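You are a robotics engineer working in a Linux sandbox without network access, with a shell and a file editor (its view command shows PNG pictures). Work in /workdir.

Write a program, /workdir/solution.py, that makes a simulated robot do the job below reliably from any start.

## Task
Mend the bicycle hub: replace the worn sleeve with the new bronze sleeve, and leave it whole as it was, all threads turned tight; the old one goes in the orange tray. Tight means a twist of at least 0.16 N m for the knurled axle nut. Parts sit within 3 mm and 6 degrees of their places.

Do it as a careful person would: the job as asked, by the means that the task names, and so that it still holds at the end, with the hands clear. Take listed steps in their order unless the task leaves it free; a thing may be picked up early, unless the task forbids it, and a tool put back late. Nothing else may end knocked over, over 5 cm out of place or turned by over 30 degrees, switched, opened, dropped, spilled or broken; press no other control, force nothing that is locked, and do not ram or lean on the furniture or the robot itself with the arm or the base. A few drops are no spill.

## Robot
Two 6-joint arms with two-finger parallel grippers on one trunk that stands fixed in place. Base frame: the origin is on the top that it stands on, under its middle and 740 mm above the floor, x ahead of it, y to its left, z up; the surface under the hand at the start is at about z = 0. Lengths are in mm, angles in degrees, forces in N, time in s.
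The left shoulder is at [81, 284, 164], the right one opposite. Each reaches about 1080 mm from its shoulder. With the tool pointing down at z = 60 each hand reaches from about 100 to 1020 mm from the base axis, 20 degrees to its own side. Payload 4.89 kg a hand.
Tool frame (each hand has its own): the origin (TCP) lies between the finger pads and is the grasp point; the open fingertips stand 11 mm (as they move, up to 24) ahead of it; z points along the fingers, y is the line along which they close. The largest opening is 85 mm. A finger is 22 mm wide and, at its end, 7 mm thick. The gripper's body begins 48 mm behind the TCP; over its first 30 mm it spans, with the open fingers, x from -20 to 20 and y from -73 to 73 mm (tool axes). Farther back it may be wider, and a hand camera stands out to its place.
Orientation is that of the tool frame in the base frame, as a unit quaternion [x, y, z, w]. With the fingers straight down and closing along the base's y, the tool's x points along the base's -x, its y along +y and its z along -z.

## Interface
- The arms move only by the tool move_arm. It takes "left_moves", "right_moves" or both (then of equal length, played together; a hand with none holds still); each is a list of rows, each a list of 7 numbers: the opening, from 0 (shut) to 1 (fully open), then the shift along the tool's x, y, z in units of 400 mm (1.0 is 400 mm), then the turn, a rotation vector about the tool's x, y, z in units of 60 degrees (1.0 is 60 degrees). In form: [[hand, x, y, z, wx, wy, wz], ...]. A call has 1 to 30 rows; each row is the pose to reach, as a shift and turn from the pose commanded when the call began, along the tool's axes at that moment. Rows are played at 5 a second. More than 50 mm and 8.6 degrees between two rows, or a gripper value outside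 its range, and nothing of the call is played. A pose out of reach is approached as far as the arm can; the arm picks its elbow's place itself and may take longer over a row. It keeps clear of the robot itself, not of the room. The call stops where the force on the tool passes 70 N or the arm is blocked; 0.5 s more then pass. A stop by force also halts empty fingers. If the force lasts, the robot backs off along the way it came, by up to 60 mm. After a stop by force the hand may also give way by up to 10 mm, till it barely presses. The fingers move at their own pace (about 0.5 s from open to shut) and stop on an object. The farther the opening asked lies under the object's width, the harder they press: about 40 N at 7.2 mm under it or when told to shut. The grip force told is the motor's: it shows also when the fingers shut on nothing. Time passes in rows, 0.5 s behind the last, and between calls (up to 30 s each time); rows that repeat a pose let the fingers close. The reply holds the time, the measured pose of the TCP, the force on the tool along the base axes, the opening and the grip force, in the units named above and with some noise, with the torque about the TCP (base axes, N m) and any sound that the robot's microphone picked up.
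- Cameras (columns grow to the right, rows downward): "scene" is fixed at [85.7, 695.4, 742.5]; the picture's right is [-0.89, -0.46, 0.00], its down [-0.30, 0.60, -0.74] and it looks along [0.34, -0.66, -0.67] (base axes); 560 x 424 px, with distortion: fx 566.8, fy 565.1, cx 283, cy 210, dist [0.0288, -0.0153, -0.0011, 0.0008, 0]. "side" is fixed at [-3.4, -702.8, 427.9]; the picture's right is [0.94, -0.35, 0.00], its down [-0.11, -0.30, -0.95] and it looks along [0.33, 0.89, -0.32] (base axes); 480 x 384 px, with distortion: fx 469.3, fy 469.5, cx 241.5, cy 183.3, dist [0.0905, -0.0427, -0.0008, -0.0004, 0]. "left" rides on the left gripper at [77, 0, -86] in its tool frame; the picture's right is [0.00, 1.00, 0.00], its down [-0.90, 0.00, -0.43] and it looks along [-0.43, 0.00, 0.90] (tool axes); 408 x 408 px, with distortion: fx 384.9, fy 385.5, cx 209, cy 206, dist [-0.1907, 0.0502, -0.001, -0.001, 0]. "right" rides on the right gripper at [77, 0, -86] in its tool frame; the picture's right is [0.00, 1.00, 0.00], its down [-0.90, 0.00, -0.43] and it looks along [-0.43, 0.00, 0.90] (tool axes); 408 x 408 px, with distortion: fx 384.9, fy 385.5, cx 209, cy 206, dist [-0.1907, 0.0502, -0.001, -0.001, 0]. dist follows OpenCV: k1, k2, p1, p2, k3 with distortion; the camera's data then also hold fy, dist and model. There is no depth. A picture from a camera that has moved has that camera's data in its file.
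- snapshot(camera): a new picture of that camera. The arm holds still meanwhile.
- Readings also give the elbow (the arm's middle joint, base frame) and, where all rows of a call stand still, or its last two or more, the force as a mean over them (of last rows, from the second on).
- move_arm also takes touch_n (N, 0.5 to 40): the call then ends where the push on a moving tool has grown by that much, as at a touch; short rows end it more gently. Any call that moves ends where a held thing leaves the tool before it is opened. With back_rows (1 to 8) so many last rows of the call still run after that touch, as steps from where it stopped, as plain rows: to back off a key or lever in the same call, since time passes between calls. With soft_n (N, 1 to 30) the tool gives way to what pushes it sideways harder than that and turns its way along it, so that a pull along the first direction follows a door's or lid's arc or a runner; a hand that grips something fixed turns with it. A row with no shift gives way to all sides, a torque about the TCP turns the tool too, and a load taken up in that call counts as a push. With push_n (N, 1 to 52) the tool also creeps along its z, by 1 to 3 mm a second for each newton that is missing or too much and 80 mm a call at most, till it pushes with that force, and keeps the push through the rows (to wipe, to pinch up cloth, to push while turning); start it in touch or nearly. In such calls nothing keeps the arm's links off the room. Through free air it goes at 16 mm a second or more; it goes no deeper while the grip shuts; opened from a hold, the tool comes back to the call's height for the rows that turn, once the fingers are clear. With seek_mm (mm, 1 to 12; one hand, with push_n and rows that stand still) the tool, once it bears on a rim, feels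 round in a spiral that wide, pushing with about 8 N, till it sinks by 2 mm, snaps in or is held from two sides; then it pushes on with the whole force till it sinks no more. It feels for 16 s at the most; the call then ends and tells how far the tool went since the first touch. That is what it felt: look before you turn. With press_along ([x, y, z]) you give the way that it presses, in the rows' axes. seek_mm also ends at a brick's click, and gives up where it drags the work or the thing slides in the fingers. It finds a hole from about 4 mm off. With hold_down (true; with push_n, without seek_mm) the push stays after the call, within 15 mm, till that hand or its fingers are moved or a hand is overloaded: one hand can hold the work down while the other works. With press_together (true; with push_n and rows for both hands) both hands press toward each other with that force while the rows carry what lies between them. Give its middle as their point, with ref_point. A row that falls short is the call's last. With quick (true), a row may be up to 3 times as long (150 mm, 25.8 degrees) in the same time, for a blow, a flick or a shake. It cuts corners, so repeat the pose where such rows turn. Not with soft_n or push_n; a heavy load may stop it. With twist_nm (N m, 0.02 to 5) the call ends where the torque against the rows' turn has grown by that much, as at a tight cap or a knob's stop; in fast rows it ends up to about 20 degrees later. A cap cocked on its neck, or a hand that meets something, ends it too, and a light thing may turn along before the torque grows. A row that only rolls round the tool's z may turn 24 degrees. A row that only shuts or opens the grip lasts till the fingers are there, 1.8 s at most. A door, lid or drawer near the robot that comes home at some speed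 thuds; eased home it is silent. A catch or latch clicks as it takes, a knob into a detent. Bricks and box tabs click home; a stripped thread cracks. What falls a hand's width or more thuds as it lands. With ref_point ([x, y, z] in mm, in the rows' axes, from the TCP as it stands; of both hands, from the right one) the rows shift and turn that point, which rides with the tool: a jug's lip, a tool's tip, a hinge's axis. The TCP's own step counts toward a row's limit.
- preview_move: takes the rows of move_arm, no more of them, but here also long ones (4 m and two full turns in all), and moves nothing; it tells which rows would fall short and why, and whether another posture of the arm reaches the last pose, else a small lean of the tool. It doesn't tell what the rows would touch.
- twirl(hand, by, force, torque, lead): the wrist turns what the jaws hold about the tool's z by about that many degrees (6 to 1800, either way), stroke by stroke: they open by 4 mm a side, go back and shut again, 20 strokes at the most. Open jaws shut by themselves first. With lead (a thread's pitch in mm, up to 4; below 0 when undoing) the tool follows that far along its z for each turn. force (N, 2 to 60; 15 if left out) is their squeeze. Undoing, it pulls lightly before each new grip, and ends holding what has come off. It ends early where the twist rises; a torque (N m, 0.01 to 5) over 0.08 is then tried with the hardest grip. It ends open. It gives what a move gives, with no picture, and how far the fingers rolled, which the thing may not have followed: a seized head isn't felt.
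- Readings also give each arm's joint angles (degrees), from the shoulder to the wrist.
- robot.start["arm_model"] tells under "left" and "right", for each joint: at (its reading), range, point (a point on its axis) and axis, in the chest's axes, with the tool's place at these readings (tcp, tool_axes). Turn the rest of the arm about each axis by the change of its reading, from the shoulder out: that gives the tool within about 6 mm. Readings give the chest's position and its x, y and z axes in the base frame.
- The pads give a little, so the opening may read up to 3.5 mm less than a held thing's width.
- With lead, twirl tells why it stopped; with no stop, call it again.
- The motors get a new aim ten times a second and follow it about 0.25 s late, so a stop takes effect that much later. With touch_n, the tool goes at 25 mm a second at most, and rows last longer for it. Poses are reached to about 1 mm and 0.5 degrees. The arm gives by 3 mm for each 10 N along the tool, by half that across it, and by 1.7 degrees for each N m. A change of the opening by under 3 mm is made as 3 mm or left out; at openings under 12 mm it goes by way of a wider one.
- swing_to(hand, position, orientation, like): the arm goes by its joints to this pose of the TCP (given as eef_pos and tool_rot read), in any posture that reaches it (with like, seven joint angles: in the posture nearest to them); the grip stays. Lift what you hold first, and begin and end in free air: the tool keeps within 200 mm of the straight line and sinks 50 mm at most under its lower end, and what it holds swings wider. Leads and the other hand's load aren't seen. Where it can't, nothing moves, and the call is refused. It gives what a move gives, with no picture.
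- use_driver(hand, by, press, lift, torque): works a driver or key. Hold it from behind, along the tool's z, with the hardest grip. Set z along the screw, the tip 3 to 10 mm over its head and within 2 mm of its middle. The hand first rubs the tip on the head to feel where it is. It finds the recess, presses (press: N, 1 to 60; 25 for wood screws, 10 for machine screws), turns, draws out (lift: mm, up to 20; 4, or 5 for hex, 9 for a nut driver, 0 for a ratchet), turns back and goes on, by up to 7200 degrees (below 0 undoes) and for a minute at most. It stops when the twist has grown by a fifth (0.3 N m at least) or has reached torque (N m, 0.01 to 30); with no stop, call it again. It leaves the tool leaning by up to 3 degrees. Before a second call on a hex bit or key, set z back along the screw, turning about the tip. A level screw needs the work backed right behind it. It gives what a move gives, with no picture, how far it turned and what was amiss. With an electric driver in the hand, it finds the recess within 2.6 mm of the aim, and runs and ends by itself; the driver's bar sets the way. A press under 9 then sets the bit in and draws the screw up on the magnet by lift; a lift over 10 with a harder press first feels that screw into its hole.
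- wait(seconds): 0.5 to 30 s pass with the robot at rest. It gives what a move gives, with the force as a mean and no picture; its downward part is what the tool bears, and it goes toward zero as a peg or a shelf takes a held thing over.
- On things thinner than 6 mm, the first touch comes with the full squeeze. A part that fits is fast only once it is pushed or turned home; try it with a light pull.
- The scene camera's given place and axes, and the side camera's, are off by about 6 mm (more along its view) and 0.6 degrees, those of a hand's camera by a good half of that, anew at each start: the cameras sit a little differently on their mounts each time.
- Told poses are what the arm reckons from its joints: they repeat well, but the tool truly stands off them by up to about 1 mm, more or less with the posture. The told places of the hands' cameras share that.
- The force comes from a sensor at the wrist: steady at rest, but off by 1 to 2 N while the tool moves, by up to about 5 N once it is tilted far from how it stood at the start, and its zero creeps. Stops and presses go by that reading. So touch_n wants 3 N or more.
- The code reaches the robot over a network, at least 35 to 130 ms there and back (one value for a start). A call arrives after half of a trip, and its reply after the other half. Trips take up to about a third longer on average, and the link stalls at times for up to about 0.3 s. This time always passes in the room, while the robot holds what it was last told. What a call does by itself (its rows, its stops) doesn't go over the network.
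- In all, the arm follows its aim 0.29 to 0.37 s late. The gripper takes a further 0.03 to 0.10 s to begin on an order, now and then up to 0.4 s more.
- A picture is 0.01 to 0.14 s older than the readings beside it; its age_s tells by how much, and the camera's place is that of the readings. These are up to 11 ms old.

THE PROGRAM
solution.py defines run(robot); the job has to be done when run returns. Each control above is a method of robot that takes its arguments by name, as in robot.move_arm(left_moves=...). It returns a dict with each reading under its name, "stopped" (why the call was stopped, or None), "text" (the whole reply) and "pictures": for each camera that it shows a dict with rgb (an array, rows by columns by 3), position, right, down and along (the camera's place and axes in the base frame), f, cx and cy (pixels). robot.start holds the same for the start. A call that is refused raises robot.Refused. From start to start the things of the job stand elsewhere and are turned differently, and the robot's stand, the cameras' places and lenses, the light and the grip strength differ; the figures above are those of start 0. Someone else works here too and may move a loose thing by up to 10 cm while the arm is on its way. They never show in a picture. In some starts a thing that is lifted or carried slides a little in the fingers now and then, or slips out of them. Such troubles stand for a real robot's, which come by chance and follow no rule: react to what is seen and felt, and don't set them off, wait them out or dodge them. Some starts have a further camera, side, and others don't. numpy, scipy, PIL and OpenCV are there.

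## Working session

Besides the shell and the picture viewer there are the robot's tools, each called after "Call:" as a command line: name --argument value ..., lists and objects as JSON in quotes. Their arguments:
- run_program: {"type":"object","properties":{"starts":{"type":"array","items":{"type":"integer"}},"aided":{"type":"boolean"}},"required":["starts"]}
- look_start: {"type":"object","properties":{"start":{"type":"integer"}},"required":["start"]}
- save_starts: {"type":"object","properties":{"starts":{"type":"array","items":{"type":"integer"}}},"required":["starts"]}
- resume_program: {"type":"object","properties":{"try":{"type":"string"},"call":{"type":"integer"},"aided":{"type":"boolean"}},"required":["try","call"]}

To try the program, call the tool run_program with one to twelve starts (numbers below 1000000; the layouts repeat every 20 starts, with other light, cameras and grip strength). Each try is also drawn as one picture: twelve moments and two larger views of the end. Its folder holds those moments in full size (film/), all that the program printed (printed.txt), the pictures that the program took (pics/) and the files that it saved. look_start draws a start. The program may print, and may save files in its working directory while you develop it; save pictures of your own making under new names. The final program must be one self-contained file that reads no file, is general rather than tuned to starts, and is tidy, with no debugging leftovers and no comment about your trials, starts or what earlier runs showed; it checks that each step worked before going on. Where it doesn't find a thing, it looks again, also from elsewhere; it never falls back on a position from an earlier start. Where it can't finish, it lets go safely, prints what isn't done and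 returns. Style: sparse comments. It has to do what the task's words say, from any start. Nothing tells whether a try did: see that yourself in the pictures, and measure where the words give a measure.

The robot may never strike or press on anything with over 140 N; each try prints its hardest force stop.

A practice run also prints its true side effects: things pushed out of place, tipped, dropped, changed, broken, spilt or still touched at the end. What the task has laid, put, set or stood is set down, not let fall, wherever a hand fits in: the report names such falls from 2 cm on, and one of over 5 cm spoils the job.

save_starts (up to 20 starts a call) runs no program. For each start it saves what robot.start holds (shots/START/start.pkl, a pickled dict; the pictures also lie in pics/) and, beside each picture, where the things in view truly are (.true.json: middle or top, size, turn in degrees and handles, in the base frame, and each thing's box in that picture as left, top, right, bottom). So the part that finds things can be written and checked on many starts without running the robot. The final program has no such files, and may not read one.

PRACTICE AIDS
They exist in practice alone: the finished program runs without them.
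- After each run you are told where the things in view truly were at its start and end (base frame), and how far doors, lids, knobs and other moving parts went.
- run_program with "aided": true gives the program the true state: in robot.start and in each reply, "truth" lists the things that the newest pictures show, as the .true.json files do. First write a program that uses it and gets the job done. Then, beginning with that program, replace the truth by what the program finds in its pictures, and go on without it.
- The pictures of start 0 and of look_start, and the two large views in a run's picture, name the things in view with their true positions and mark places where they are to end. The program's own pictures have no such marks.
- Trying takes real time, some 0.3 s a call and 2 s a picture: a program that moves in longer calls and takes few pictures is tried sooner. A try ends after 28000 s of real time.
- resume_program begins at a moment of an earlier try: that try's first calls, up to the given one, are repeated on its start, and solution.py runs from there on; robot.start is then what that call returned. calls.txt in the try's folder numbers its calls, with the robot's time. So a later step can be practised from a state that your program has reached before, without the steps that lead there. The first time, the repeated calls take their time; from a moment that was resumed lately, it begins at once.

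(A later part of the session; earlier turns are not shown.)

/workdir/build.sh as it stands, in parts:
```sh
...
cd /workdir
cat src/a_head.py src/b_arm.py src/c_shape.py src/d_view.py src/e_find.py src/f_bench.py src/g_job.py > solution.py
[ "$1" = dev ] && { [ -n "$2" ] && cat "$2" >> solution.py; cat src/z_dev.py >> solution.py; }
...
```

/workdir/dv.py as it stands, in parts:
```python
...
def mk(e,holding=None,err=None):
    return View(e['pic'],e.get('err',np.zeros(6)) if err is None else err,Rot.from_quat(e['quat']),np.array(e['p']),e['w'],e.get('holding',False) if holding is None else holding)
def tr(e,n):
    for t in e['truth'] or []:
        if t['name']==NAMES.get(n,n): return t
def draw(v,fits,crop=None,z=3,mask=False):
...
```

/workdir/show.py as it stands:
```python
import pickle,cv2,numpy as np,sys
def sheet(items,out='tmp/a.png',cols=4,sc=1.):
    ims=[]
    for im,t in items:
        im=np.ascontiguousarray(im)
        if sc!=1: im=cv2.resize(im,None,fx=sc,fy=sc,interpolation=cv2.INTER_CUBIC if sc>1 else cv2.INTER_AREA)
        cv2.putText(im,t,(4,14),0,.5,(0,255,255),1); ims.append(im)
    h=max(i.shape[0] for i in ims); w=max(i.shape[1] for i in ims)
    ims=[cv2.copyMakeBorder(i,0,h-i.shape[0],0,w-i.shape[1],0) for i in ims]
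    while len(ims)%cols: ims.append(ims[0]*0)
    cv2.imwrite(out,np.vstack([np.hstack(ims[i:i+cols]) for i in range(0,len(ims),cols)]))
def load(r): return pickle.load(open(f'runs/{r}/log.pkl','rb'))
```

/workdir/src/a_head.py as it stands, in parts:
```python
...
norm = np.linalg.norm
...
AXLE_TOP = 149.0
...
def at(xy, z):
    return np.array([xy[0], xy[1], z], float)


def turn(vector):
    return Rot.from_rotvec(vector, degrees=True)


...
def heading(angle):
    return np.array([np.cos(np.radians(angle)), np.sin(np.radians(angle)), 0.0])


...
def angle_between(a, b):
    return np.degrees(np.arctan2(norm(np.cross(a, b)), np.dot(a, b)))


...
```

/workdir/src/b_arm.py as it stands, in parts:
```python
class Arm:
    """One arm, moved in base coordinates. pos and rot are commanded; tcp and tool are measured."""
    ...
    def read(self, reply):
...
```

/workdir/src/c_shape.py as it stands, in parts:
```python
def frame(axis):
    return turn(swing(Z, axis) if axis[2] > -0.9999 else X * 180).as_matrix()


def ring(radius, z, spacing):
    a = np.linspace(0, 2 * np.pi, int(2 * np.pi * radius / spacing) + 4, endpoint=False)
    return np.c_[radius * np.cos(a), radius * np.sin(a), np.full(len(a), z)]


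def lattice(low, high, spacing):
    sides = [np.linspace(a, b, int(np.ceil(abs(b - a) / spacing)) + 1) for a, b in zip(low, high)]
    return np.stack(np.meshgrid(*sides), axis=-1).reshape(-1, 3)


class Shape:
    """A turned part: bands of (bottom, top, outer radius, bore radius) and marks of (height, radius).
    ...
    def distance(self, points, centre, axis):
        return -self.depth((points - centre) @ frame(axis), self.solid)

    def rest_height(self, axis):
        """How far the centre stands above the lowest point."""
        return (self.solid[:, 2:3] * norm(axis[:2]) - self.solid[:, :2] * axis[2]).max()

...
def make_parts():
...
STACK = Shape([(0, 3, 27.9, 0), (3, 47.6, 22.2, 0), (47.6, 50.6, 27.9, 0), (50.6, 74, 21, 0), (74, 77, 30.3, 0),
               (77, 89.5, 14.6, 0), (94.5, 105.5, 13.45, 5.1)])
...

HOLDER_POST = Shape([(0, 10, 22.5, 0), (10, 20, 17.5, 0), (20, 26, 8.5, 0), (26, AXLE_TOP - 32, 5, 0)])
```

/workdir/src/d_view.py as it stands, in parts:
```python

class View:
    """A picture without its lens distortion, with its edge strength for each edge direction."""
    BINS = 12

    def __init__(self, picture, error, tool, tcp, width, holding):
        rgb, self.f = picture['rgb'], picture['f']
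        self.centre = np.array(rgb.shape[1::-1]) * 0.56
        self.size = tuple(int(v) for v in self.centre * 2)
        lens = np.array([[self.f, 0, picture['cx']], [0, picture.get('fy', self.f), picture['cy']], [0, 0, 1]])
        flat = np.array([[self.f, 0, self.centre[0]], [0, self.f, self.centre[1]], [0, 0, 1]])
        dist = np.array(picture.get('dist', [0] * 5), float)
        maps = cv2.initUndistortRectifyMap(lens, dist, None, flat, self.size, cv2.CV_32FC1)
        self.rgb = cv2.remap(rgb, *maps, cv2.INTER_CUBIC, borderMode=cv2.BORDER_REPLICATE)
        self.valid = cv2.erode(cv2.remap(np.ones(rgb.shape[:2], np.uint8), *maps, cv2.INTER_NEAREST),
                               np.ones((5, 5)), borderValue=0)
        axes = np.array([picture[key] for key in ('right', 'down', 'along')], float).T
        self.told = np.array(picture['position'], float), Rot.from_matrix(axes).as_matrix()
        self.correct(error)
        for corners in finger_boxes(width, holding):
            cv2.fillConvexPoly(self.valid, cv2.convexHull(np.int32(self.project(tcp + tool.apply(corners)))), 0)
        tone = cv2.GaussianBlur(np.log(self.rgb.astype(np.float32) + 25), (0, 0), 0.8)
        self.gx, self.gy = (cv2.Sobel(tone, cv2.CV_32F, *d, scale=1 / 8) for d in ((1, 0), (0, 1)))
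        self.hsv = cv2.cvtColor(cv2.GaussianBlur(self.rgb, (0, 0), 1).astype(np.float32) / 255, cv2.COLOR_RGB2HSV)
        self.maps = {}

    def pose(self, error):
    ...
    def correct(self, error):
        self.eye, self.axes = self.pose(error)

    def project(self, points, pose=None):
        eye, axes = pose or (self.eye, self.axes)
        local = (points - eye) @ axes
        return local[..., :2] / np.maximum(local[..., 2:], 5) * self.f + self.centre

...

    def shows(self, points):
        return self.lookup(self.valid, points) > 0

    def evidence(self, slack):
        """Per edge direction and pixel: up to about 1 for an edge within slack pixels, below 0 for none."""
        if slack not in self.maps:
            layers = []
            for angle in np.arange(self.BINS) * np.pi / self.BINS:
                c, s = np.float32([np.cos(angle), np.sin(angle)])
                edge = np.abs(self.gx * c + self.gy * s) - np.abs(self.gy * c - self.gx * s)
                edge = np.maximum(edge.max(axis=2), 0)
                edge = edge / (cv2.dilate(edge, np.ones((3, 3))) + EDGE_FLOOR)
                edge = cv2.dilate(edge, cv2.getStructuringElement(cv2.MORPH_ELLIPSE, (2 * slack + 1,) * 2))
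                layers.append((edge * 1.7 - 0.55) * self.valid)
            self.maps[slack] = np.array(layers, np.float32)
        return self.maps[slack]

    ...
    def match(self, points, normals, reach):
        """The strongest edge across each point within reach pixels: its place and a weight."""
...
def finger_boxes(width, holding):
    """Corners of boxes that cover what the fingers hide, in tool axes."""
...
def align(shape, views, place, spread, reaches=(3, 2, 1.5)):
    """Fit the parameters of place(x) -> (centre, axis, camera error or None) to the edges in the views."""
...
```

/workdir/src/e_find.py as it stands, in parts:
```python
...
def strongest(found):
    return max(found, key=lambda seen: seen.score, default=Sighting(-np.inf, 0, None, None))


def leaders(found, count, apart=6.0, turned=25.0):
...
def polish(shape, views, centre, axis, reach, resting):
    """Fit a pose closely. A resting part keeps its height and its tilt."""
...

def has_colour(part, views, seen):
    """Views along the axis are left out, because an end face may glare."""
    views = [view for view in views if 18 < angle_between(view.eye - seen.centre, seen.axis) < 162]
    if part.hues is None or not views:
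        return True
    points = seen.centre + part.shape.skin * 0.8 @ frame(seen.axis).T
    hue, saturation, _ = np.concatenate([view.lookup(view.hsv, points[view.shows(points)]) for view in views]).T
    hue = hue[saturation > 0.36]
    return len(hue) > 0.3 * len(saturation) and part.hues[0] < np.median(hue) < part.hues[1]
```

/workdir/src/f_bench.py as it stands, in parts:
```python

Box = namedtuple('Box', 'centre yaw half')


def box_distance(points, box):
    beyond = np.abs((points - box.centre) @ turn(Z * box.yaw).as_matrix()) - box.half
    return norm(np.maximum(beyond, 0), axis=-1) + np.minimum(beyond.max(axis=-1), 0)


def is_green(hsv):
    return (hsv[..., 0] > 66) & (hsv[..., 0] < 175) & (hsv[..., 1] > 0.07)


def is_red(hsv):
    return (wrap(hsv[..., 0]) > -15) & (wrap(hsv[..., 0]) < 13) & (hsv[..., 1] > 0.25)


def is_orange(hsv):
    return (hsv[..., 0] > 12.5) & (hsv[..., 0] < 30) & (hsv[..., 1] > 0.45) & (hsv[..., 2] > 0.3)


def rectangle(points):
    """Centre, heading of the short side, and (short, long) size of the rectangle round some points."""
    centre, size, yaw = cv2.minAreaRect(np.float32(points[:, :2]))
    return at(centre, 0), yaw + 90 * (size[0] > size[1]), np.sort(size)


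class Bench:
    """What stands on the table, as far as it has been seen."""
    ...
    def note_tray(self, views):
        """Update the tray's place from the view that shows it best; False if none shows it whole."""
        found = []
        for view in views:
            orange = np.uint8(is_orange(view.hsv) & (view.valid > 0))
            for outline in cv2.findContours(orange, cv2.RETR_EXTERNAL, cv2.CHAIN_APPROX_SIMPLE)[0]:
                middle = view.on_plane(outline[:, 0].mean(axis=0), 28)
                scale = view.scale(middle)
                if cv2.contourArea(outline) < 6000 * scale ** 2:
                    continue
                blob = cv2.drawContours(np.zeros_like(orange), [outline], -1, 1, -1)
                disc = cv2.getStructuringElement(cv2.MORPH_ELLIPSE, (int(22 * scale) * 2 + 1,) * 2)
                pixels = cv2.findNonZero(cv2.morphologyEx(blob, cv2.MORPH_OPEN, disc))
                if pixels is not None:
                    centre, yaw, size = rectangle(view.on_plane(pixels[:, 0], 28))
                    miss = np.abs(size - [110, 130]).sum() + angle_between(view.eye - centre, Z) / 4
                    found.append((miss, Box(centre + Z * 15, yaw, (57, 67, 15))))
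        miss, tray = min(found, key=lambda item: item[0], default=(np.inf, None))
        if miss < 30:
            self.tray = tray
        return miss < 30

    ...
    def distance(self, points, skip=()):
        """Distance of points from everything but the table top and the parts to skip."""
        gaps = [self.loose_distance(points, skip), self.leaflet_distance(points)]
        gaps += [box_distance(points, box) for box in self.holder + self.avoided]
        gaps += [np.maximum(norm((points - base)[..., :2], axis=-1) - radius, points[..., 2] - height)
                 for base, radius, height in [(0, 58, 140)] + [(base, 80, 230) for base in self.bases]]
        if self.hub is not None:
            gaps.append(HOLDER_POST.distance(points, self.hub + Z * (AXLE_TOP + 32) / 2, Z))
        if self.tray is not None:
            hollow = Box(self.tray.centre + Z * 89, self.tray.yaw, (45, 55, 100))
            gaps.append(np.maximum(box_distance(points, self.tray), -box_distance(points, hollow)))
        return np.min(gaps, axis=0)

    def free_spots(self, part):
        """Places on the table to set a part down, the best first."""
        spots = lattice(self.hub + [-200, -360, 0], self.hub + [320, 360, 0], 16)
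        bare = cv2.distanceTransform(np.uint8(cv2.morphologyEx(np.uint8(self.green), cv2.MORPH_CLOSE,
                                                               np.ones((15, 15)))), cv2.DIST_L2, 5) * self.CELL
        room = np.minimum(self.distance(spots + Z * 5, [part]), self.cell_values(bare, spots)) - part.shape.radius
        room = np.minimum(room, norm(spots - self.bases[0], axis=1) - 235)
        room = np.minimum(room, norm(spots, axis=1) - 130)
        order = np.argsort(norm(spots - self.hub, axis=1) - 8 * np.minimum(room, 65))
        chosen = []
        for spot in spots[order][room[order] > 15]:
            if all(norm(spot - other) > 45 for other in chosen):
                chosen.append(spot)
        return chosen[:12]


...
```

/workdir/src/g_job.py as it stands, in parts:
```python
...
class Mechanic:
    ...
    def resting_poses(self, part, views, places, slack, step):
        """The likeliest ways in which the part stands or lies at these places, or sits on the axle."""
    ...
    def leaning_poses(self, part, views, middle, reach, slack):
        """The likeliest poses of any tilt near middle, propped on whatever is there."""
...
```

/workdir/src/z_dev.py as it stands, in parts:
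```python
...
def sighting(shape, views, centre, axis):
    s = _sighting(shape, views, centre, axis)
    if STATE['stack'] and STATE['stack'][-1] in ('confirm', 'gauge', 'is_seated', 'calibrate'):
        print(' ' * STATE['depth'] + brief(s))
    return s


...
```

View /workdir/tmp/a.png

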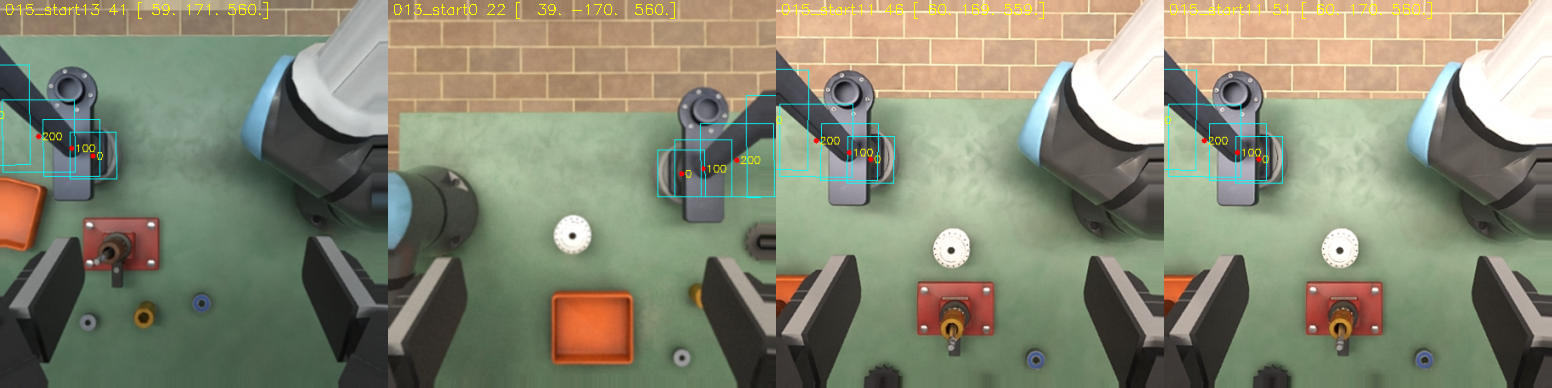

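```bash
cd /workdir && cp -r src tmp/src_015 && python - <<'E'
import re
s=open('src/d_view.py').read()
s=s.replace("""        for corners in finger_boxes(width, holding):
            cv2.fillConvexPoly(self.valid, cv2.convexHull(np.int32(self.project(tcp + tool.apply(corners)))), 0)
""","""        self.valid[self.cover(tcp + tool.apply(corners) for corners in finger_boxes(width, holding))] = 0
""")
s=s.replace("""        self.maps = {}
""","""        tint, green = tone[..., ::2] - tone[..., 1:2], is_green(self.hsv) & (self.valid > 0)
        table = np.median(tint[green], axis=0) if green.mean() > 0.03 else np.array([-0.13, -0.18])
        self.foreign = norm(cv2.GaussianBlur(tint, (0, 0), 0.7) - table, axis=2) > 0.55 * norm(table)
        self.maps = {}
""")
s=s.replace("""    def shows(self, points):""","""    def cover(self, solids):
        \"\"\"The pixels on which convex solids, each given by its corners, are seen.\"\"\"
        mask = np.zeros(self.size[::-1], np.uint8)
        for corners in solids:
            if ((corners - self.eye) @ self.axes[:, 2]).max() > 5:
                cv2.fillConvexPoly(mask, cv2.convexHull(np.int32(self.project(corners).round())), 1)
        return mask > 0

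    def shows(self, points):""")
open('src/d_view.py','w').write(s)

s=open('src/c_shape.py').read()
s=s.replace("""    def rest_height(self, axis):""","""    def solids(self, centre, axis, grown=0.0):
        return [centre + np.concatenate([ring(r + grown, z, 4) for z in (low - grown, high + grown)]) @ frame(axis).T
                for low, high, r, _ in self.solid]

    def rest_height(self, axis):""")
open('src/c_shape.py','w').write(s)

s=open('src/f_bench.py').read()
a=s.index("def is_green");b=s.index("def rectangle")
colours=s[a:b]
s=s[:a]+'''def box_corners(box, grown=0.0):
    return box.centre + turn(Z * box.yaw).apply(lattice(-np.ones(3), np.ones(3), 2) * np.add(box.half, grown))


'''+s[b:]
s=s.replace("""Box = namedtuple('Box', 'centre yaw half')
""","""Box = namedtuple('Box', 'centre yaw half')
TRUNK = [Box(np.array([-27, 0, 53]), 0, (100, 42, 53)), Box(np.array([-70, 0, 425]), 0, (90, 20, 325))]
""")
s=s.replace("""        gaps += [box_distance(points, box) for box in self.holder + self.avoided]
        gaps += [np.maximum(norm((points - base)[..., :2], axis=-1) - radius, points[..., 2] - height)
                 for base, radius, height in [(0, 58, 140)] + [(base, 80, 230) for base in self.bases]]
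""","""        gaps += [box_distance(points, box) for box in TRUNK + self.holder + self.avoided]
        gaps += [ARM_BASE.distance(points, at(base, ARM_BASE.height / 2), Z) for base in self.bases]
""")
s=s.replace("HOLDER_POST.distance(points, self.hub + Z * (AXLE_TOP + 32) / 2, Z)","HOLDER_POST.distance(points, self.hub + Z * POST_MIDDLE, Z)")
s=s.replace("""    def free_spots(self, part):""",'''    def strays(self, view, trusted):
        """The pixels that show neither the table nor a fixture nor one of the trusted parts."""
        solids = [box_corners(box, 3) for box in TRUNK + self.holder[2:] + [self.leaflet] if box]
        solids += HOLDER_POST.solids(self.hub + Z * POST_MIDDLE, Z, 2)
        for base in self.bases:
            solids += ARM_BASE.solids(at(base, ARM_BASE.height / 2), Z)
        for part in trusted:
            solids += part.shape.solids(part.centre, part.axis, 2)
        known = view.cover(solids)
        known |= view.cover(box_corners(box, 5) for box in self.holder) & is_red(view.hsv)
        known |= view.cover([box_corners(self.tray, 5)]) & (is_red(view.hsv) | is_orange(view.hsv))
        return view.foreign & ~known & (view.valid > 0)

    def free_spots(self, part):''')
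open('src/f_bench.py','w').write(s)
s=open('src/d_view.py').read()
s=s.replace("\nclass View:","\n"+colours+"class View:",1)
open('src/d_view.py','w').write(s)
s=open('src/c_shape.py').read()
s=s.replace("""

HOLDER_POST = Shape([(0, 10, 22.5, 0), (10, 20, 17.5, 0), (20, 26, 8.5, 0), (26, AXLE_TOP - 32, 5, 0)])
""","""
HOLDER_POST = Shape([(0, 10, 22.5, 0), (10, 20, 17.5, 0), (20, 26, 8.5, 0), (26, AXLE_TOP - 32, 5, 0)])
POST_MIDDLE = AXLE_TOP - HOLDER_POST.height / 2
ARM_BASE = Shape([(0, 230, 80, 0)])
""")
open('src/c_shape.py','w').write(s)
E
cat >> dv.py <<'E'
class FakeArm:
    pass
def mech(r,e,B=None):
    B=B or pickle.load(open(f'/workdir/runs/{r}/bench.pkl','rb'))
    m=Mechanic.__new__(Mechanic); m.parts=make_parts(); b=m.bench=Bench(m.parts,B['bases'])
    b.hub,b.green,b.seen=B['hub'],B['green'].copy(),B['seen'].copy()
    b.tray=Box(*B['tray']); b.leaflet=B['leaflet'] and Box(*B['leaflet']); b.holder=[Box(*h) for h in B['holder']]
    for p in m.parts: p.centre,p.axis=e['parts'][p.name]
    m.by={p.name:p for p in m.parts}; m.held=None; m.last_seen={}; m.put_down_yaw={}
    a=m.arm=Arm.__new__(Arm); a.base=B['bases'][0]; a.side='left'; a.reaches=lambda poses:True
    return m
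E
cat > tmp/p6.py <<'E'
exec(open('dv.py').read())
items=[]
for r,i in (('015_start13',25),('015_start14',13),('015_start15',15),('015_start17',46),('013_start0',13),('015_start3',18),('015_start11',46),('015_start19',17),('015_start12',36),('015_start12',38),('015_start2',24),('015_start16',15)):
    e=load(r)[i]; v=mk(e); m=mech(r,e)
    s=m.bench.strays(v,[p for p in m.parts if p.centre is not None])
    im=draw(v,[],None,1); im[s]=im[s]//2+np.uint8([127,0,127])
    items+= [(im,f'{r} {i}')]
sheet(items,cols=4,sc=.85)
E
rm -f tmp/a.png; OMP_NUM_THREADS=1 python tmp/p6.py
```

```text
(no output)
```

View /workdir/tmp/a.png

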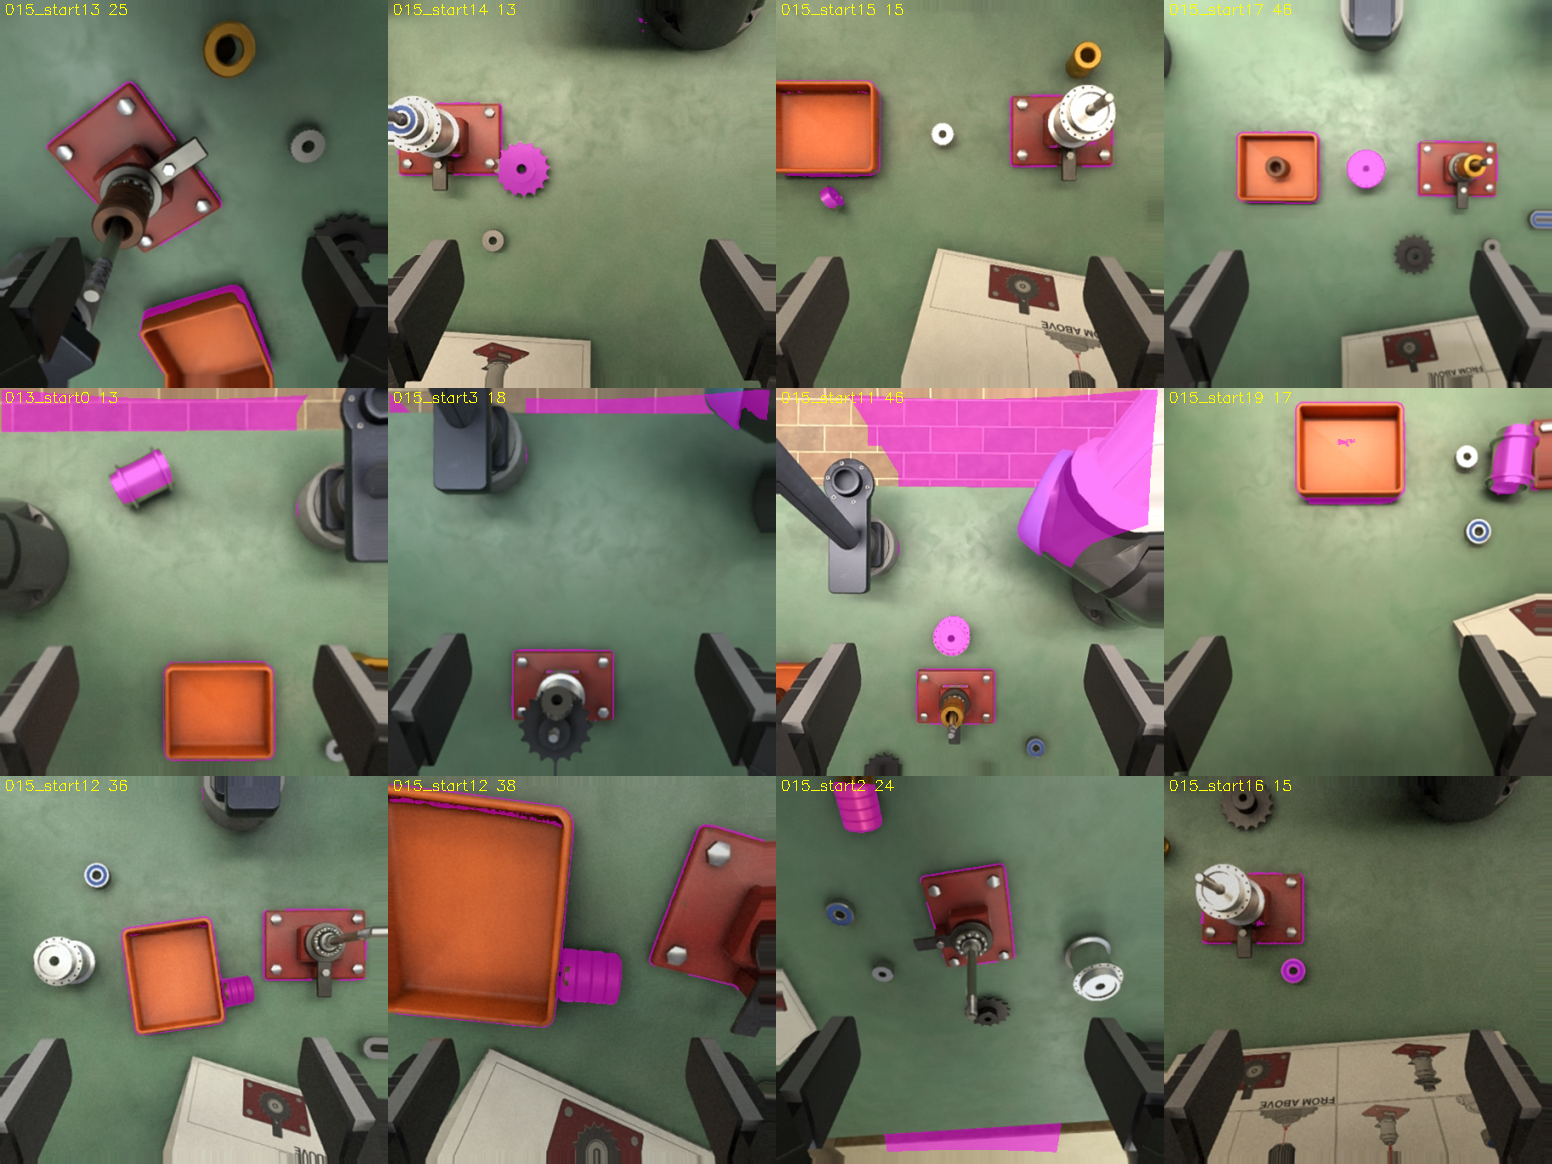

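```bash
cd /workdir && python - <<'E'
s=open('src/f_bench.py').read()
a=s.index("    def strays(self");b=s.index("    def free_spots")
s=s[:a]+'''    def sort_pixels(self, view, trusted):
        """Mark in the view what is bare table, plate or tray, and what no fixture or trusted part explains."""
        solids = [box_corners(box, 3) for box in TRUNK + self.holder[2:]]
        solids += HOLDER_POST.solids(self.hub + Z * POST_MIDDLE, Z, 2)
        for base in self.bases:
            solids += ARM_BASE.solids(at(base, ARM_BASE.height / 2), Z)
        for part in trusted:
            solids += part.shape.solids(part.centre, part.axis, 2)
        if self.leaflet:
            corners = box_corners(self.leaflet)
            solids.append(corners + np.outer(corners[:, 2] * 0.45, heading(self.leaflet.yaw)))
        unexplained = (view.valid > 0) & ~view.cover(solids)
        bare = ~view.foreign | view.cover(box_corners(box, 5) for box in self.holder) & is_red(view.hsv)
        bare |= view.cover([box_corners(self.tray, 5)]) & (is_red(view.hsv) | is_orange(view.hsv))
        stray = cv2.morphologyEx(np.uint8(unexplained & ~bare), cv2.MORPH_OPEN, disc(2 * view.f / view.eye[2]))
        view.stray = cv2.drawContours(stray, outlines(stray), -1, 1, -1) > 0
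        view.bare = unexplained & bare & ~view.stray

'''+s[b:]
s=s.replace("cv2.findContours(orange, cv2.RETR_EXTERNAL, cv2.CHAIN_APPROX_SIMPLE)[0]","outlines(orange)")
s=s.replace("""                disc = cv2.getStructuringElement(cv2.MORPH_ELLIPSE, (int(22 * scale) * 2 + 1,) * 2)
                pixels = cv2.findNonZero(cv2.morphologyEx(blob, cv2.MORPH_OPEN, disc))
""","""                pixels = cv2.findNonZero(cv2.morphologyEx(blob, cv2.MORPH_OPEN, disc(22 * scale)))
""")
open('src/f_bench.py','w').write(s)
s=open('src/d_view.py').read()
s=s.replace("class View:","""def disc(radius):
    return cv2.getStructuringElement(cv2.MORPH_ELLIPSE, (int(radius) * 2 + 1,) * 2)


def outlines(mask):
    return cv2.findContours(np.uint8(mask), cv2.RETR_EXTERNAL, cv2.CHAIN_APPROX_SIMPLE)[0]


class View:""",1)
s=s.replace("cv2.dilate(edge, cv2.getStructuringElement(cv2.MORPH_ELLIPSE, (2 * slack + 1,) * 2))","cv2.dilate(edge, disc(slack))")
s=s.replace("""        self.maps = {}
""","""        self.stray = self.bare = np.zeros_like(green)
        self.maps = {}
""")
open('src/d_view.py','w').write(s)
s=open('src/e_find.py').read()
s=s.replace("def has_colour(",'''def misfit_area(shape, views, seen):
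    """Bare ground inside a sighting's silhouette and stray pixels just outside it, as a share of the silhouette."""
    wrong = area = 0
    for view in views:
        inside, around = (view.cover(shape.solids(seen.centre, seen.axis, grown)) for grown in (0, 6))
        wrong += (inside & view.bare).sum() + (around & ~inside & view.stray).sum()
        area += (inside & (view.valid > 0)).sum()
    return wrong / max(area, 1)


def has_colour(''')
open('src/e_find.py','w').write(s)
E
cat > tmp/bench_inspect.py <<'E'
exec(open('dv.py').read())
import re
out=[]
for r in sys.argv[1:]:
    txt=open(f'runs/{r}/log.txt').read().splitlines(); L=load(r); B=pickle.load(open(f'runs/{r}/bench.pkl','rb'))
    cur=None; seenkeys={}
    for l in txt:
        m_=re.match(r' *> inspect \[<(.*?) None .*?S\(.*? q\S+ \[(.*?)\]',l)
        if m_: cur=[m_.group(1),np.array(m_.group(2).split(),float),[]]
        m_=re.match(r' *#\d+ PIC (\d+)',l)
        if m_ and cur: cur[2].append(int(m_.group(1)))
        if cur and re.match(r' *[<!] inspect',l):
            name,g,I=cur; cur=None
            if not I: continue
            e=L[I[0]]; m=mech(r,e,B); p=m.by[name]; views=[mk(L[i]) for i in I]
            t=tr(e,name); true=t and norm(np.array(t['centre'])-g)<25
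            key=(name,t['tilt'] if true else tuple(np.round(g/40))); seenkeys[key]=seenkeys.get(key,0)+1
            if seenkeys[key]>2: continue
            for v in views: m.bench.sort_pixels(v,[q for q in m.parts if q.centre is not None])
            t0=time.time()
            f=m.resting_poses(p,views,lattice(g-[20,20,0],g+[20,20,0],2.),1.2,12)
            rest=leaders(f,2,apart=3); lean=[]
            if strongest(f).quality<.5: lean=leaders(m.leaning_poses(p,views,g,16,1.5),1)
            d=lambda s:f'[s{s.score:.0f} q{s.quality:.2f} m{misfit_area(p.shape,views,s):.2f} t{angle_between(s.axis,Z):.0f}'+(f' e{norm(s.centre-t["centre"]):.1f}]' if true else ']')
            print(r,I[0],f'{name:13s}',f'TRUE t{t["tilt"]}' if true else f'false {np.round(g)}',*map(d,rest),'| lean',*map(d,lean),f'{time.time()-t0:.0f}s',flush=True)
E
export OMP_NUM_THREADS=1 OPENBLAS_NUM_THREADS=1
(timeout 540 python tmp/bench_inspect.py 013_start0 013_start4 013_start10 015_start1 015_start11 015_start12 015_start13 015_start14 > tmp/o0.txt 2>&1 &
timeout 540 python tmp/bench_inspect.py 015_start15 015_start16 015_start17 015_start18 015_start19 015_start2 015_start3 > tmp/o1.txt 2>&1; wait); cat tmp/o0.txt tmp/o1.txt | sed 's/_start/_/; s/  \+/ /g'
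```

```text
013_0 14 hub shell TRUE t90 [s332 q0.46 m0.09 t90 e1.2] [s204 q0.29 m0.15 t90 e5.6] | lean [s325 q0.47 m0.09 t90 e1.4] 13s
013_0 18 hub shell TRUE t90 [s247 q0.38 m0.15 t90 e0.7] [s141 q0.21 m0.19 t90 e6.1] | lean [s268 q0.41 m0.15 t90 e1.0] 12s
013_0 23 hub shell TRUE t0 [s419 q0.59 m0.02 t0 e0.4] [s133 q0.18 m0.07 t180 e1.5] | lean 4s
013_0 37 bronze sleeve TRUE t2 [s287 q0.72 m0.02 t0 e1.1] | lean 1s
013_4 20 bronze sleeve TRUE t90 [s261 q0.85 m0.03 t90 e1.7] [s206 q0.50 m0.20 t0 e7.7] | lean 1s
013_4 24 bronze sleeve TRUE t90 [s290 q0.83 m0.00 t90 e1.3] [s190 q0.47 m0.00 t0 e2.7] | lean 1s
013_4 32 bronze sleeve TRUE t180 [s341 q0.84 m0.10 t0 e0.8] [s128 q0.37 m0.29 t90 e1.9] | lean 1s
013_4 36 bronze sleeve TRUE t180 [s324 q0.80 m0.05 t0 e0.6] [s135 q0.38 m0.11 t90 e1.5] | lean 1s
013_4 46 bearing TRUE t0 [s314 q0.92 m0.16 t0 e1.7] [s93 q0.35 m0.59 t90 e11.0] | lean 1s
013_4 50 bearing TRUE t0 [s323 q0.95 m0.16 t0 e0.8] [s101 q0.38 m0.52 t90 e11.0] | lean 1s
013_10 20 bronze sleeve TRUE t0 [s338 q0.83 m0.07 t0 e0.2] [s134 q0.38 m0.25 t90 e1.7] | lean 1s
013_10 33 sprocket TRUE t0 [s92 q0.25 m0.16 t0 e0.2] | lean [s99 q0.26 m0.17 t0 e0.5] 5s
015_1 21 hub shell TRUE t34 | lean [s358 q0.52 m0.04 t34 e1.1] 15s
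015_1 33 bronze sleeve false [368. 263. 18.] | lean 3s
015_1 35 bronze sleeve TRUE t0 [s325 q0.79 m0.14 t0 e1.1] [s120 q0.35 m0.30 t90 e2.2] | lean 1s
015_11 18 hub shell false [250. 146. 89.] | lean 14s
015_11 23 hub shell TRUE t32 | lean [s314 q0.44 m0.10 t32 e0.9] 16s
015_11 35 bronze sleeve TRUE t0 [s345 q0.84 m0.06 t0 e1.1] [s140 q0.41 m0.25 t90 e1.9] | lean 1s
015_11 52 hub shell false [-95. -18. 34.] | lean 0s
015_12 14 sprocket TRUE t180 [s97 q0.25 m0.13 t180 e0.7] | lean [s113 q0.29 m0.13 t179 e1.0] 4s
015_12 18 sprocket TRUE t0 [s112 q0.30 m0.16 t0 e1.0] | lean [s94 q0.25 m0.17 t2 e1.4] 4s
015_12 29 hub shell TRUE t0 [s336 q0.50 m0.03 t0 e0.6] | lean [s349 q0.52 m0.03 t0 e0.3] 15s
015_12 37 worn sleeve TRUE t90 [s248 q0.81 m0.21 t90 e1.0] [s184 q0.45 m0.42 t0 e7.9] | lean 1s
015_12 39 worn sleeve false [230. 41. 28.] | lean 4s
015_12 43 worn sleeve false [ 112. -183. 18.] | lean 4s
015_12 46 worn sleeve false [ 112. -184. 18.] | lean 3s
015_12 49 worn sleeve false [197. 223. 18.] | lean 3s
015_12 51 worn sleeve TRUE t90 [s284 q0.79 m0.26 t90 e1.6] [s191 q0.47 m0.40 t0 e1.0] | lean 1s
015_12 54 worn sleeve false [197. 224. 18.] | lean 3s
015_12 56 worn sleeve false [336. 172. 18.] | lean 3s
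015_12 74 worn sleeve TRUE t180 [s325 q0.80 m0.05 t0 e0.4] [s146 q0.42 m0.25 t90 e1.7] | lean 1s
015_12 82 bronze sleeve false [317. 59. 18.] [s345 q0.84 m0.05 t0] [s157 q0.45 m0.24 t90] | lean 1s
015_12 98 sprocket TRUE t0 [s117 q0.31 m0.14 t0 e0.7] | lean [s119 q0.32 m0.15 t1 e1.0] 4s
015_13 25 hub shell false [190. 22. 38.] [s115 q0.17 m0.07 t0] | lean 14s
015_13 28 hub shell false [ 277. -112. 34.] | lean 12s
015_13 31 hub shell false [ 461. -101. 28.] | lean 11s
015_13 33 hub shell false [478. 34. 28.] | lean 12s
015_13 36 hub shell false [167. 96. 38.] [s75 q0.11 m0.32 t0] | lean 15s
015_13 39 hub shell false [ 273. -125. 34.] | lean 13s
015_13 42 hub shell false [-94. -16. 34.] | lean 0s
015_14 15 sprocket false [378. 153. 10.] | lean 5s
015_14 18 sprocket false [374. -38. 10.] [s40 q0.10 m0.51 t180] | lean [s187 q0.48 m0.55 t173] 4s
015_14 20 sprocket false [379. 153. 10.] | lean 4s
015_14 23 sprocket false [-107. -41. 10.] | lean 4s
015_15 16 bearing false [292. 187. 26.] [s126 q0.49 m0.27 t90] [s109 q0.42 m0.60 t90] | lean [s137 q0.50 m0.34 t72] 5s
015_16 16 bearing TRUE t0 [s322 q0.95 m0.17 t0 e0.9] [s126 q0.47 m0.53 t90 e12.1] | lean 1s
015_16 28 worn sleeve TRUE t0 [s278 q0.70 m0.01 t0 e1.6] | lean 1s
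015_17 25 bronze sleeve TRUE t0 [s329 q0.81 m0.06 t0 e0.8] [s129 q0.37 m0.25 t90 e1.5] | lean 1s
015_17 33 hub shell TRUE t0 [s440 q0.62 m0.02 t0 e0.7] [s132 q0.18 m0.07 t180 e1.4] | lean 4s
015_17 40 hub shell TRUE t90 [s190 q0.28 m0.28 t90 e0.4] [s95 q0.14 m0.36 t90 e5.4] | lean [s251 q0.38 m0.28 t90 e1.4] 12s
015_17 44 hub shell false [386. 66. 34.] | lean 14s
015_17 47 hub shell false [249. 147. 81.] | lean 16s
015_17 50 hub shell TRUE t0 [s410 q0.57 m0.03 t0 e0.6] [s148 q0.20 m0.06 t180 e0.8] | lean 3s
015_17 68 axle nut TRUE t180 [s218 q0.77 m0.18 t180 e1.1] [s119 q0.67 m0.18 t0 e0.8] | lean 1s
015_17 72 axle nut TRUE t180 [s207 q0.73 m0.18 t180 e0.9] [s116 q0.65 m0.21 t0 e0.7] | lean 1s
015_17 84 axle nut false [383. 90. 8.] [s207 q0.73 m0.19 t180] [s113 q0.64 m0.21 t0] | lean 1s
015_17 96 axle nut false [383. 90. 8.] [s203 q0.71 m0.19 t180] [s113 q0.63 m0.20 t0] | lean 1s
015_18 28 bronze sleeve TRUE t90 [s264 q0.78 m0.15 t90 e1.4] [s183 q0.45 m0.28 t0 e3.1] | lean 1s
015_18 32 bronze sleeve TRUE t0 [s306 q0.75 m0.11 t0 e1.1] [s124 q0.37 m0.28 t90 e1.7] | lean 1s
015_18 46 bearing TRUE t0 [s266 q0.78 m0.25 t0 e2.1] [s101 q0.37 m0.66 t90 e11.6] | lean 1s
015_19 18 hub shell TRUE t90 [s292 q0.43 m0.03 t90 e0.5] [s180 q0.28 m0.10 t90 e5.9] | lean [s351 q0.52 m0.03 t90 e1.2] 13s
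015_19 22 hub shell TRUE t0 [s368 q0.52 m0.03 t0 e0.3] [s162 q0.22 m0.06 t180 e1.2] | lean 4s
015_19 33 worn sleeve TRUE t1 [s264 q0.66 m0.01 t0 e1.1] | lean 1s
015_19 42 bronze sleeve TRUE t0 [s346 q0.85 m0.04 t0 e0.6] [s128 q0.37 m0.14 t90 e1.6] | lean 1s
015_19 47 bronze sleeve false [220. 96. 28.] | lean 4s
015_19 49 bronze sleeve TRUE t0 [s342 q0.84 m0.04 t0 e0.4] [s138 q0.40 m0.25 t90 e2.0] | lean 1s
015_2 28 bronze sleeve TRUE t90 [s297 q0.86 m0.06 t90 e0.6] [s203 q0.50 m0.23 t0 e1.0] | lean 1s
015_2 32 bronze sleeve false [198. -72. 18.] [s342 q0.84 m0.05 t0] [s136 q0.39 m0.24 t90] | lean 1s
015_2 41 hub shell TRUE t180 [s326 q0.44 m0.04 t180 e0.6] [s119 q0.17 m0.12 t0 e0.9] | lean [s427 q0.57 m0.02 t180 e1.8] 12s
015_2 45 hub shell TRUE t180 [s382 q0.51 m0.03 t180 e0.7] [s132 q0.18 m0.11 t0 e0.7] | lean 3s
015_2 49 hub shell TRUE t90 [s254 q0.35 m0.23 t90 e1.3] [s173 q0.24 m0.32 t90 e5.8] | lean [s253 q0.34 m0.23 t90 e1.2] 11s
015_2 57 hub shell TRUE t90 [s205 q0.31 m0.25 t90 e0.6] [s129 q0.19 m0.34 t90 e5.9] | lean [s281 q0.43 m0.26 t90 e1.7] 11s
015_3 19 axle nut false [361. 99. 13.] [s87 q0.39 m0.16 t90] [s77 q0.30 m0.22 t90] | lean [s103 q0.37 m0.58 t154] 4s
```

```bash
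cd /workdir && cat > tmp/cal2.py <<'E'
exec(open('dv.py').read())
OLD=STACK
def mkstack(f1,f2,rb=22.3,ru=21.3):
    z0=f1
    b=[(f1,f1+2.9,27.9,0),(f1+2.9,f2,rb,0),(f2,f2+2.9,27.9,0),(f2+2.9,123.5,ru,0),(123.5,126.5,30.3,0),(126.5,139,14.6,0),(144,155,13.45,5.1)]
    return Shape([(a-z0,c-z0,r,q) for a,c,r,q in b])
NEW=mkstack(48.3,95.4,22.3,21.2)
def cal(S,views,hub):
    middle=at(hub,155-S.height/2); spread=np.array([10,10,2.5,2.5,4.5,.35,.35,.35])
    x0=np.r_[0,0,err]
    fit=x0+align(S,views,lambda x:(middle+at(x0+x,0),Z,(x0+x)[2:]),spread)
    x0=fit
    fit=x0+align(S,views,lambda x:(middle+at(x0+x,0),Z,(x0+x)[2:]),spread)
    for v in views: v.correct(fit[2:])
    return fit,sighting(S,views,middle+at(fit,0),Z).quality
for r in sys.argv[1:]:
    L=load(r); B=pickle.load(open(f'runs/{r}/bench.pkl','rb')); err=B['err']
    views=[mk(e,err=err) for e in L if e['tag'].endswith('calibrate')][-6:]
    t=[x for e in L[:10] for x in e['truth'] if x['name']=='hub shell'][0]
    e=[e for e in L if e['tag'].endswith('confirm') and 'slide_on' in e['tag'] and tr(e,'bronze sleeve') and tr(e,'bronze sleeve')['centre'][2]<20][:1]
    I=[i for i,x in enumerate(L) if x['tag'].endswith('inspect') and L[i-1]['tag'].endswith('inspect') and not L[i-2]['tag'].endswith('inspect')]
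    line=r
    for S in (OLD,NEW):
        fit,q=cal(S,views,B['hub'])
        line+=f' | q{q:.2f} hub{(B["hub"]+at(fit,0)-t["centre"])[:2]} e{fit[2:5]}'
        dz=[]
        for i in I[:6]:
            for n in ('bronze sleeve','bearing','worn sleeve'):
                tt=tr(L[i],n)
                if tt and tt['tilt'] in(0,180) and tt['centre'][2]<20:
                    vs=[mk(L[j],err=fit[2:]) for j in (i-1,i)]
                    if all(v.shows(np.array(tt['centre'])) for v in vs):
                        s=polish(part(n).shape,vs,np.array(tt['centre']),Z,1.5,False)
                        if s.quality>.6: dz.append(round(s.centre[2]-tt['centre'][2],1))
        line+=f' dz{[float(d) for d in dz[:3]]}'
    print(line,flush=True)
E
export OMP_NUM_THREADS=1 OPENBLAS_NUM_THREADS=1
(timeout 250 python tmp/cal2.py 013_start0 013_start4 013_start10 015_start1 015_start11 015_start12 > tmp/o0.txt 2>&1 &
timeout 250 python tmp/cal2.py 015_start16 015_start17 015_start18 015_start19 015_start2 > tmp/o1.txt 2>&1; wait); cat tmp/o0.txt tmp/o1.txt | sed 's/_start/_/; s/  \+/ /g'
```

```text
013_0 | q0.54 hub[-0. -0.5] e[-0.7 -0.3 3. ] dz[] | q0.55 hub[-0.1 -0.5] e[-0.9 -0.2 2.7] dz[]
013_4 | q0.54 hub[ 0.9 -0.5] e[-3. 3.7 4.5] dz[] | q0.55 hub[ 0.8 -0.5] e[-3.1 3.9 4.4] dz[]
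013_10 | q0.56 hub[ 0.4 -0.1] e[ 1.4 0.4 -3.5] dz[] | q0.56 hub[ 0.3 -0.1] e[ 1.3 0.6 -3.7] dz[]
015_1 | q0.56 hub[-0.4 0.1] e[-1.3 -2.7 -3. ] dz[] | q0.57 hub[-0.4 0.1] e[-1.3 -2.6 -3.3] dz[]
015_11 | q0.57 hub[-0.3 -0.5] e[-1. -1.7 -2. ] dz[] | q0.57 hub[-0.4 -0.5] e[-1. -1.6 -2.2] dz[]
015_12 | q0.56 hub[0.1 0.2] e[ 3.9 -3.7 -0.2] dz[] | q0.58 hub[0. 0.2] e[ 3.8 -3.5 -0.5] dz[]
015_16 | q0.60 hub[-0.8 0.5] e[ 1.4 -2.1 -4.3] dz[] | q0.61 hub[-0.9 0.5] e[ 1.4 -2. -4.5] dz[]
015_17 | q0.56 hub[0.3 0.2] e[ 0.3 -1. -2.6] dz[] | q0.56 hub[0.2 0.2] e[ 0.3 -0.8 -2.8] dz[]
015_18 | q0.49 hub[-0.6 -0.5] e[ 5. 2.6 10.4] dz[] | q0.44 hub[-0.7 -0.5] e[ 5. 3.7 10.4] dz[]
015_19 | q0.54 hub[ 0.1 -0.1] e[4.4 0.9 0.2] dz[] | q0.55 hub[ 0.1 -0.1] e[4.4 1. 0.1] dz[]
015_2 | q0.57 hub[-0.2 0.7] e[-0.4 2.8 -0.9] dz[] | q0.57 hub[-0.2 0.6] e[-0.4 3. -1.2] dz[]
```

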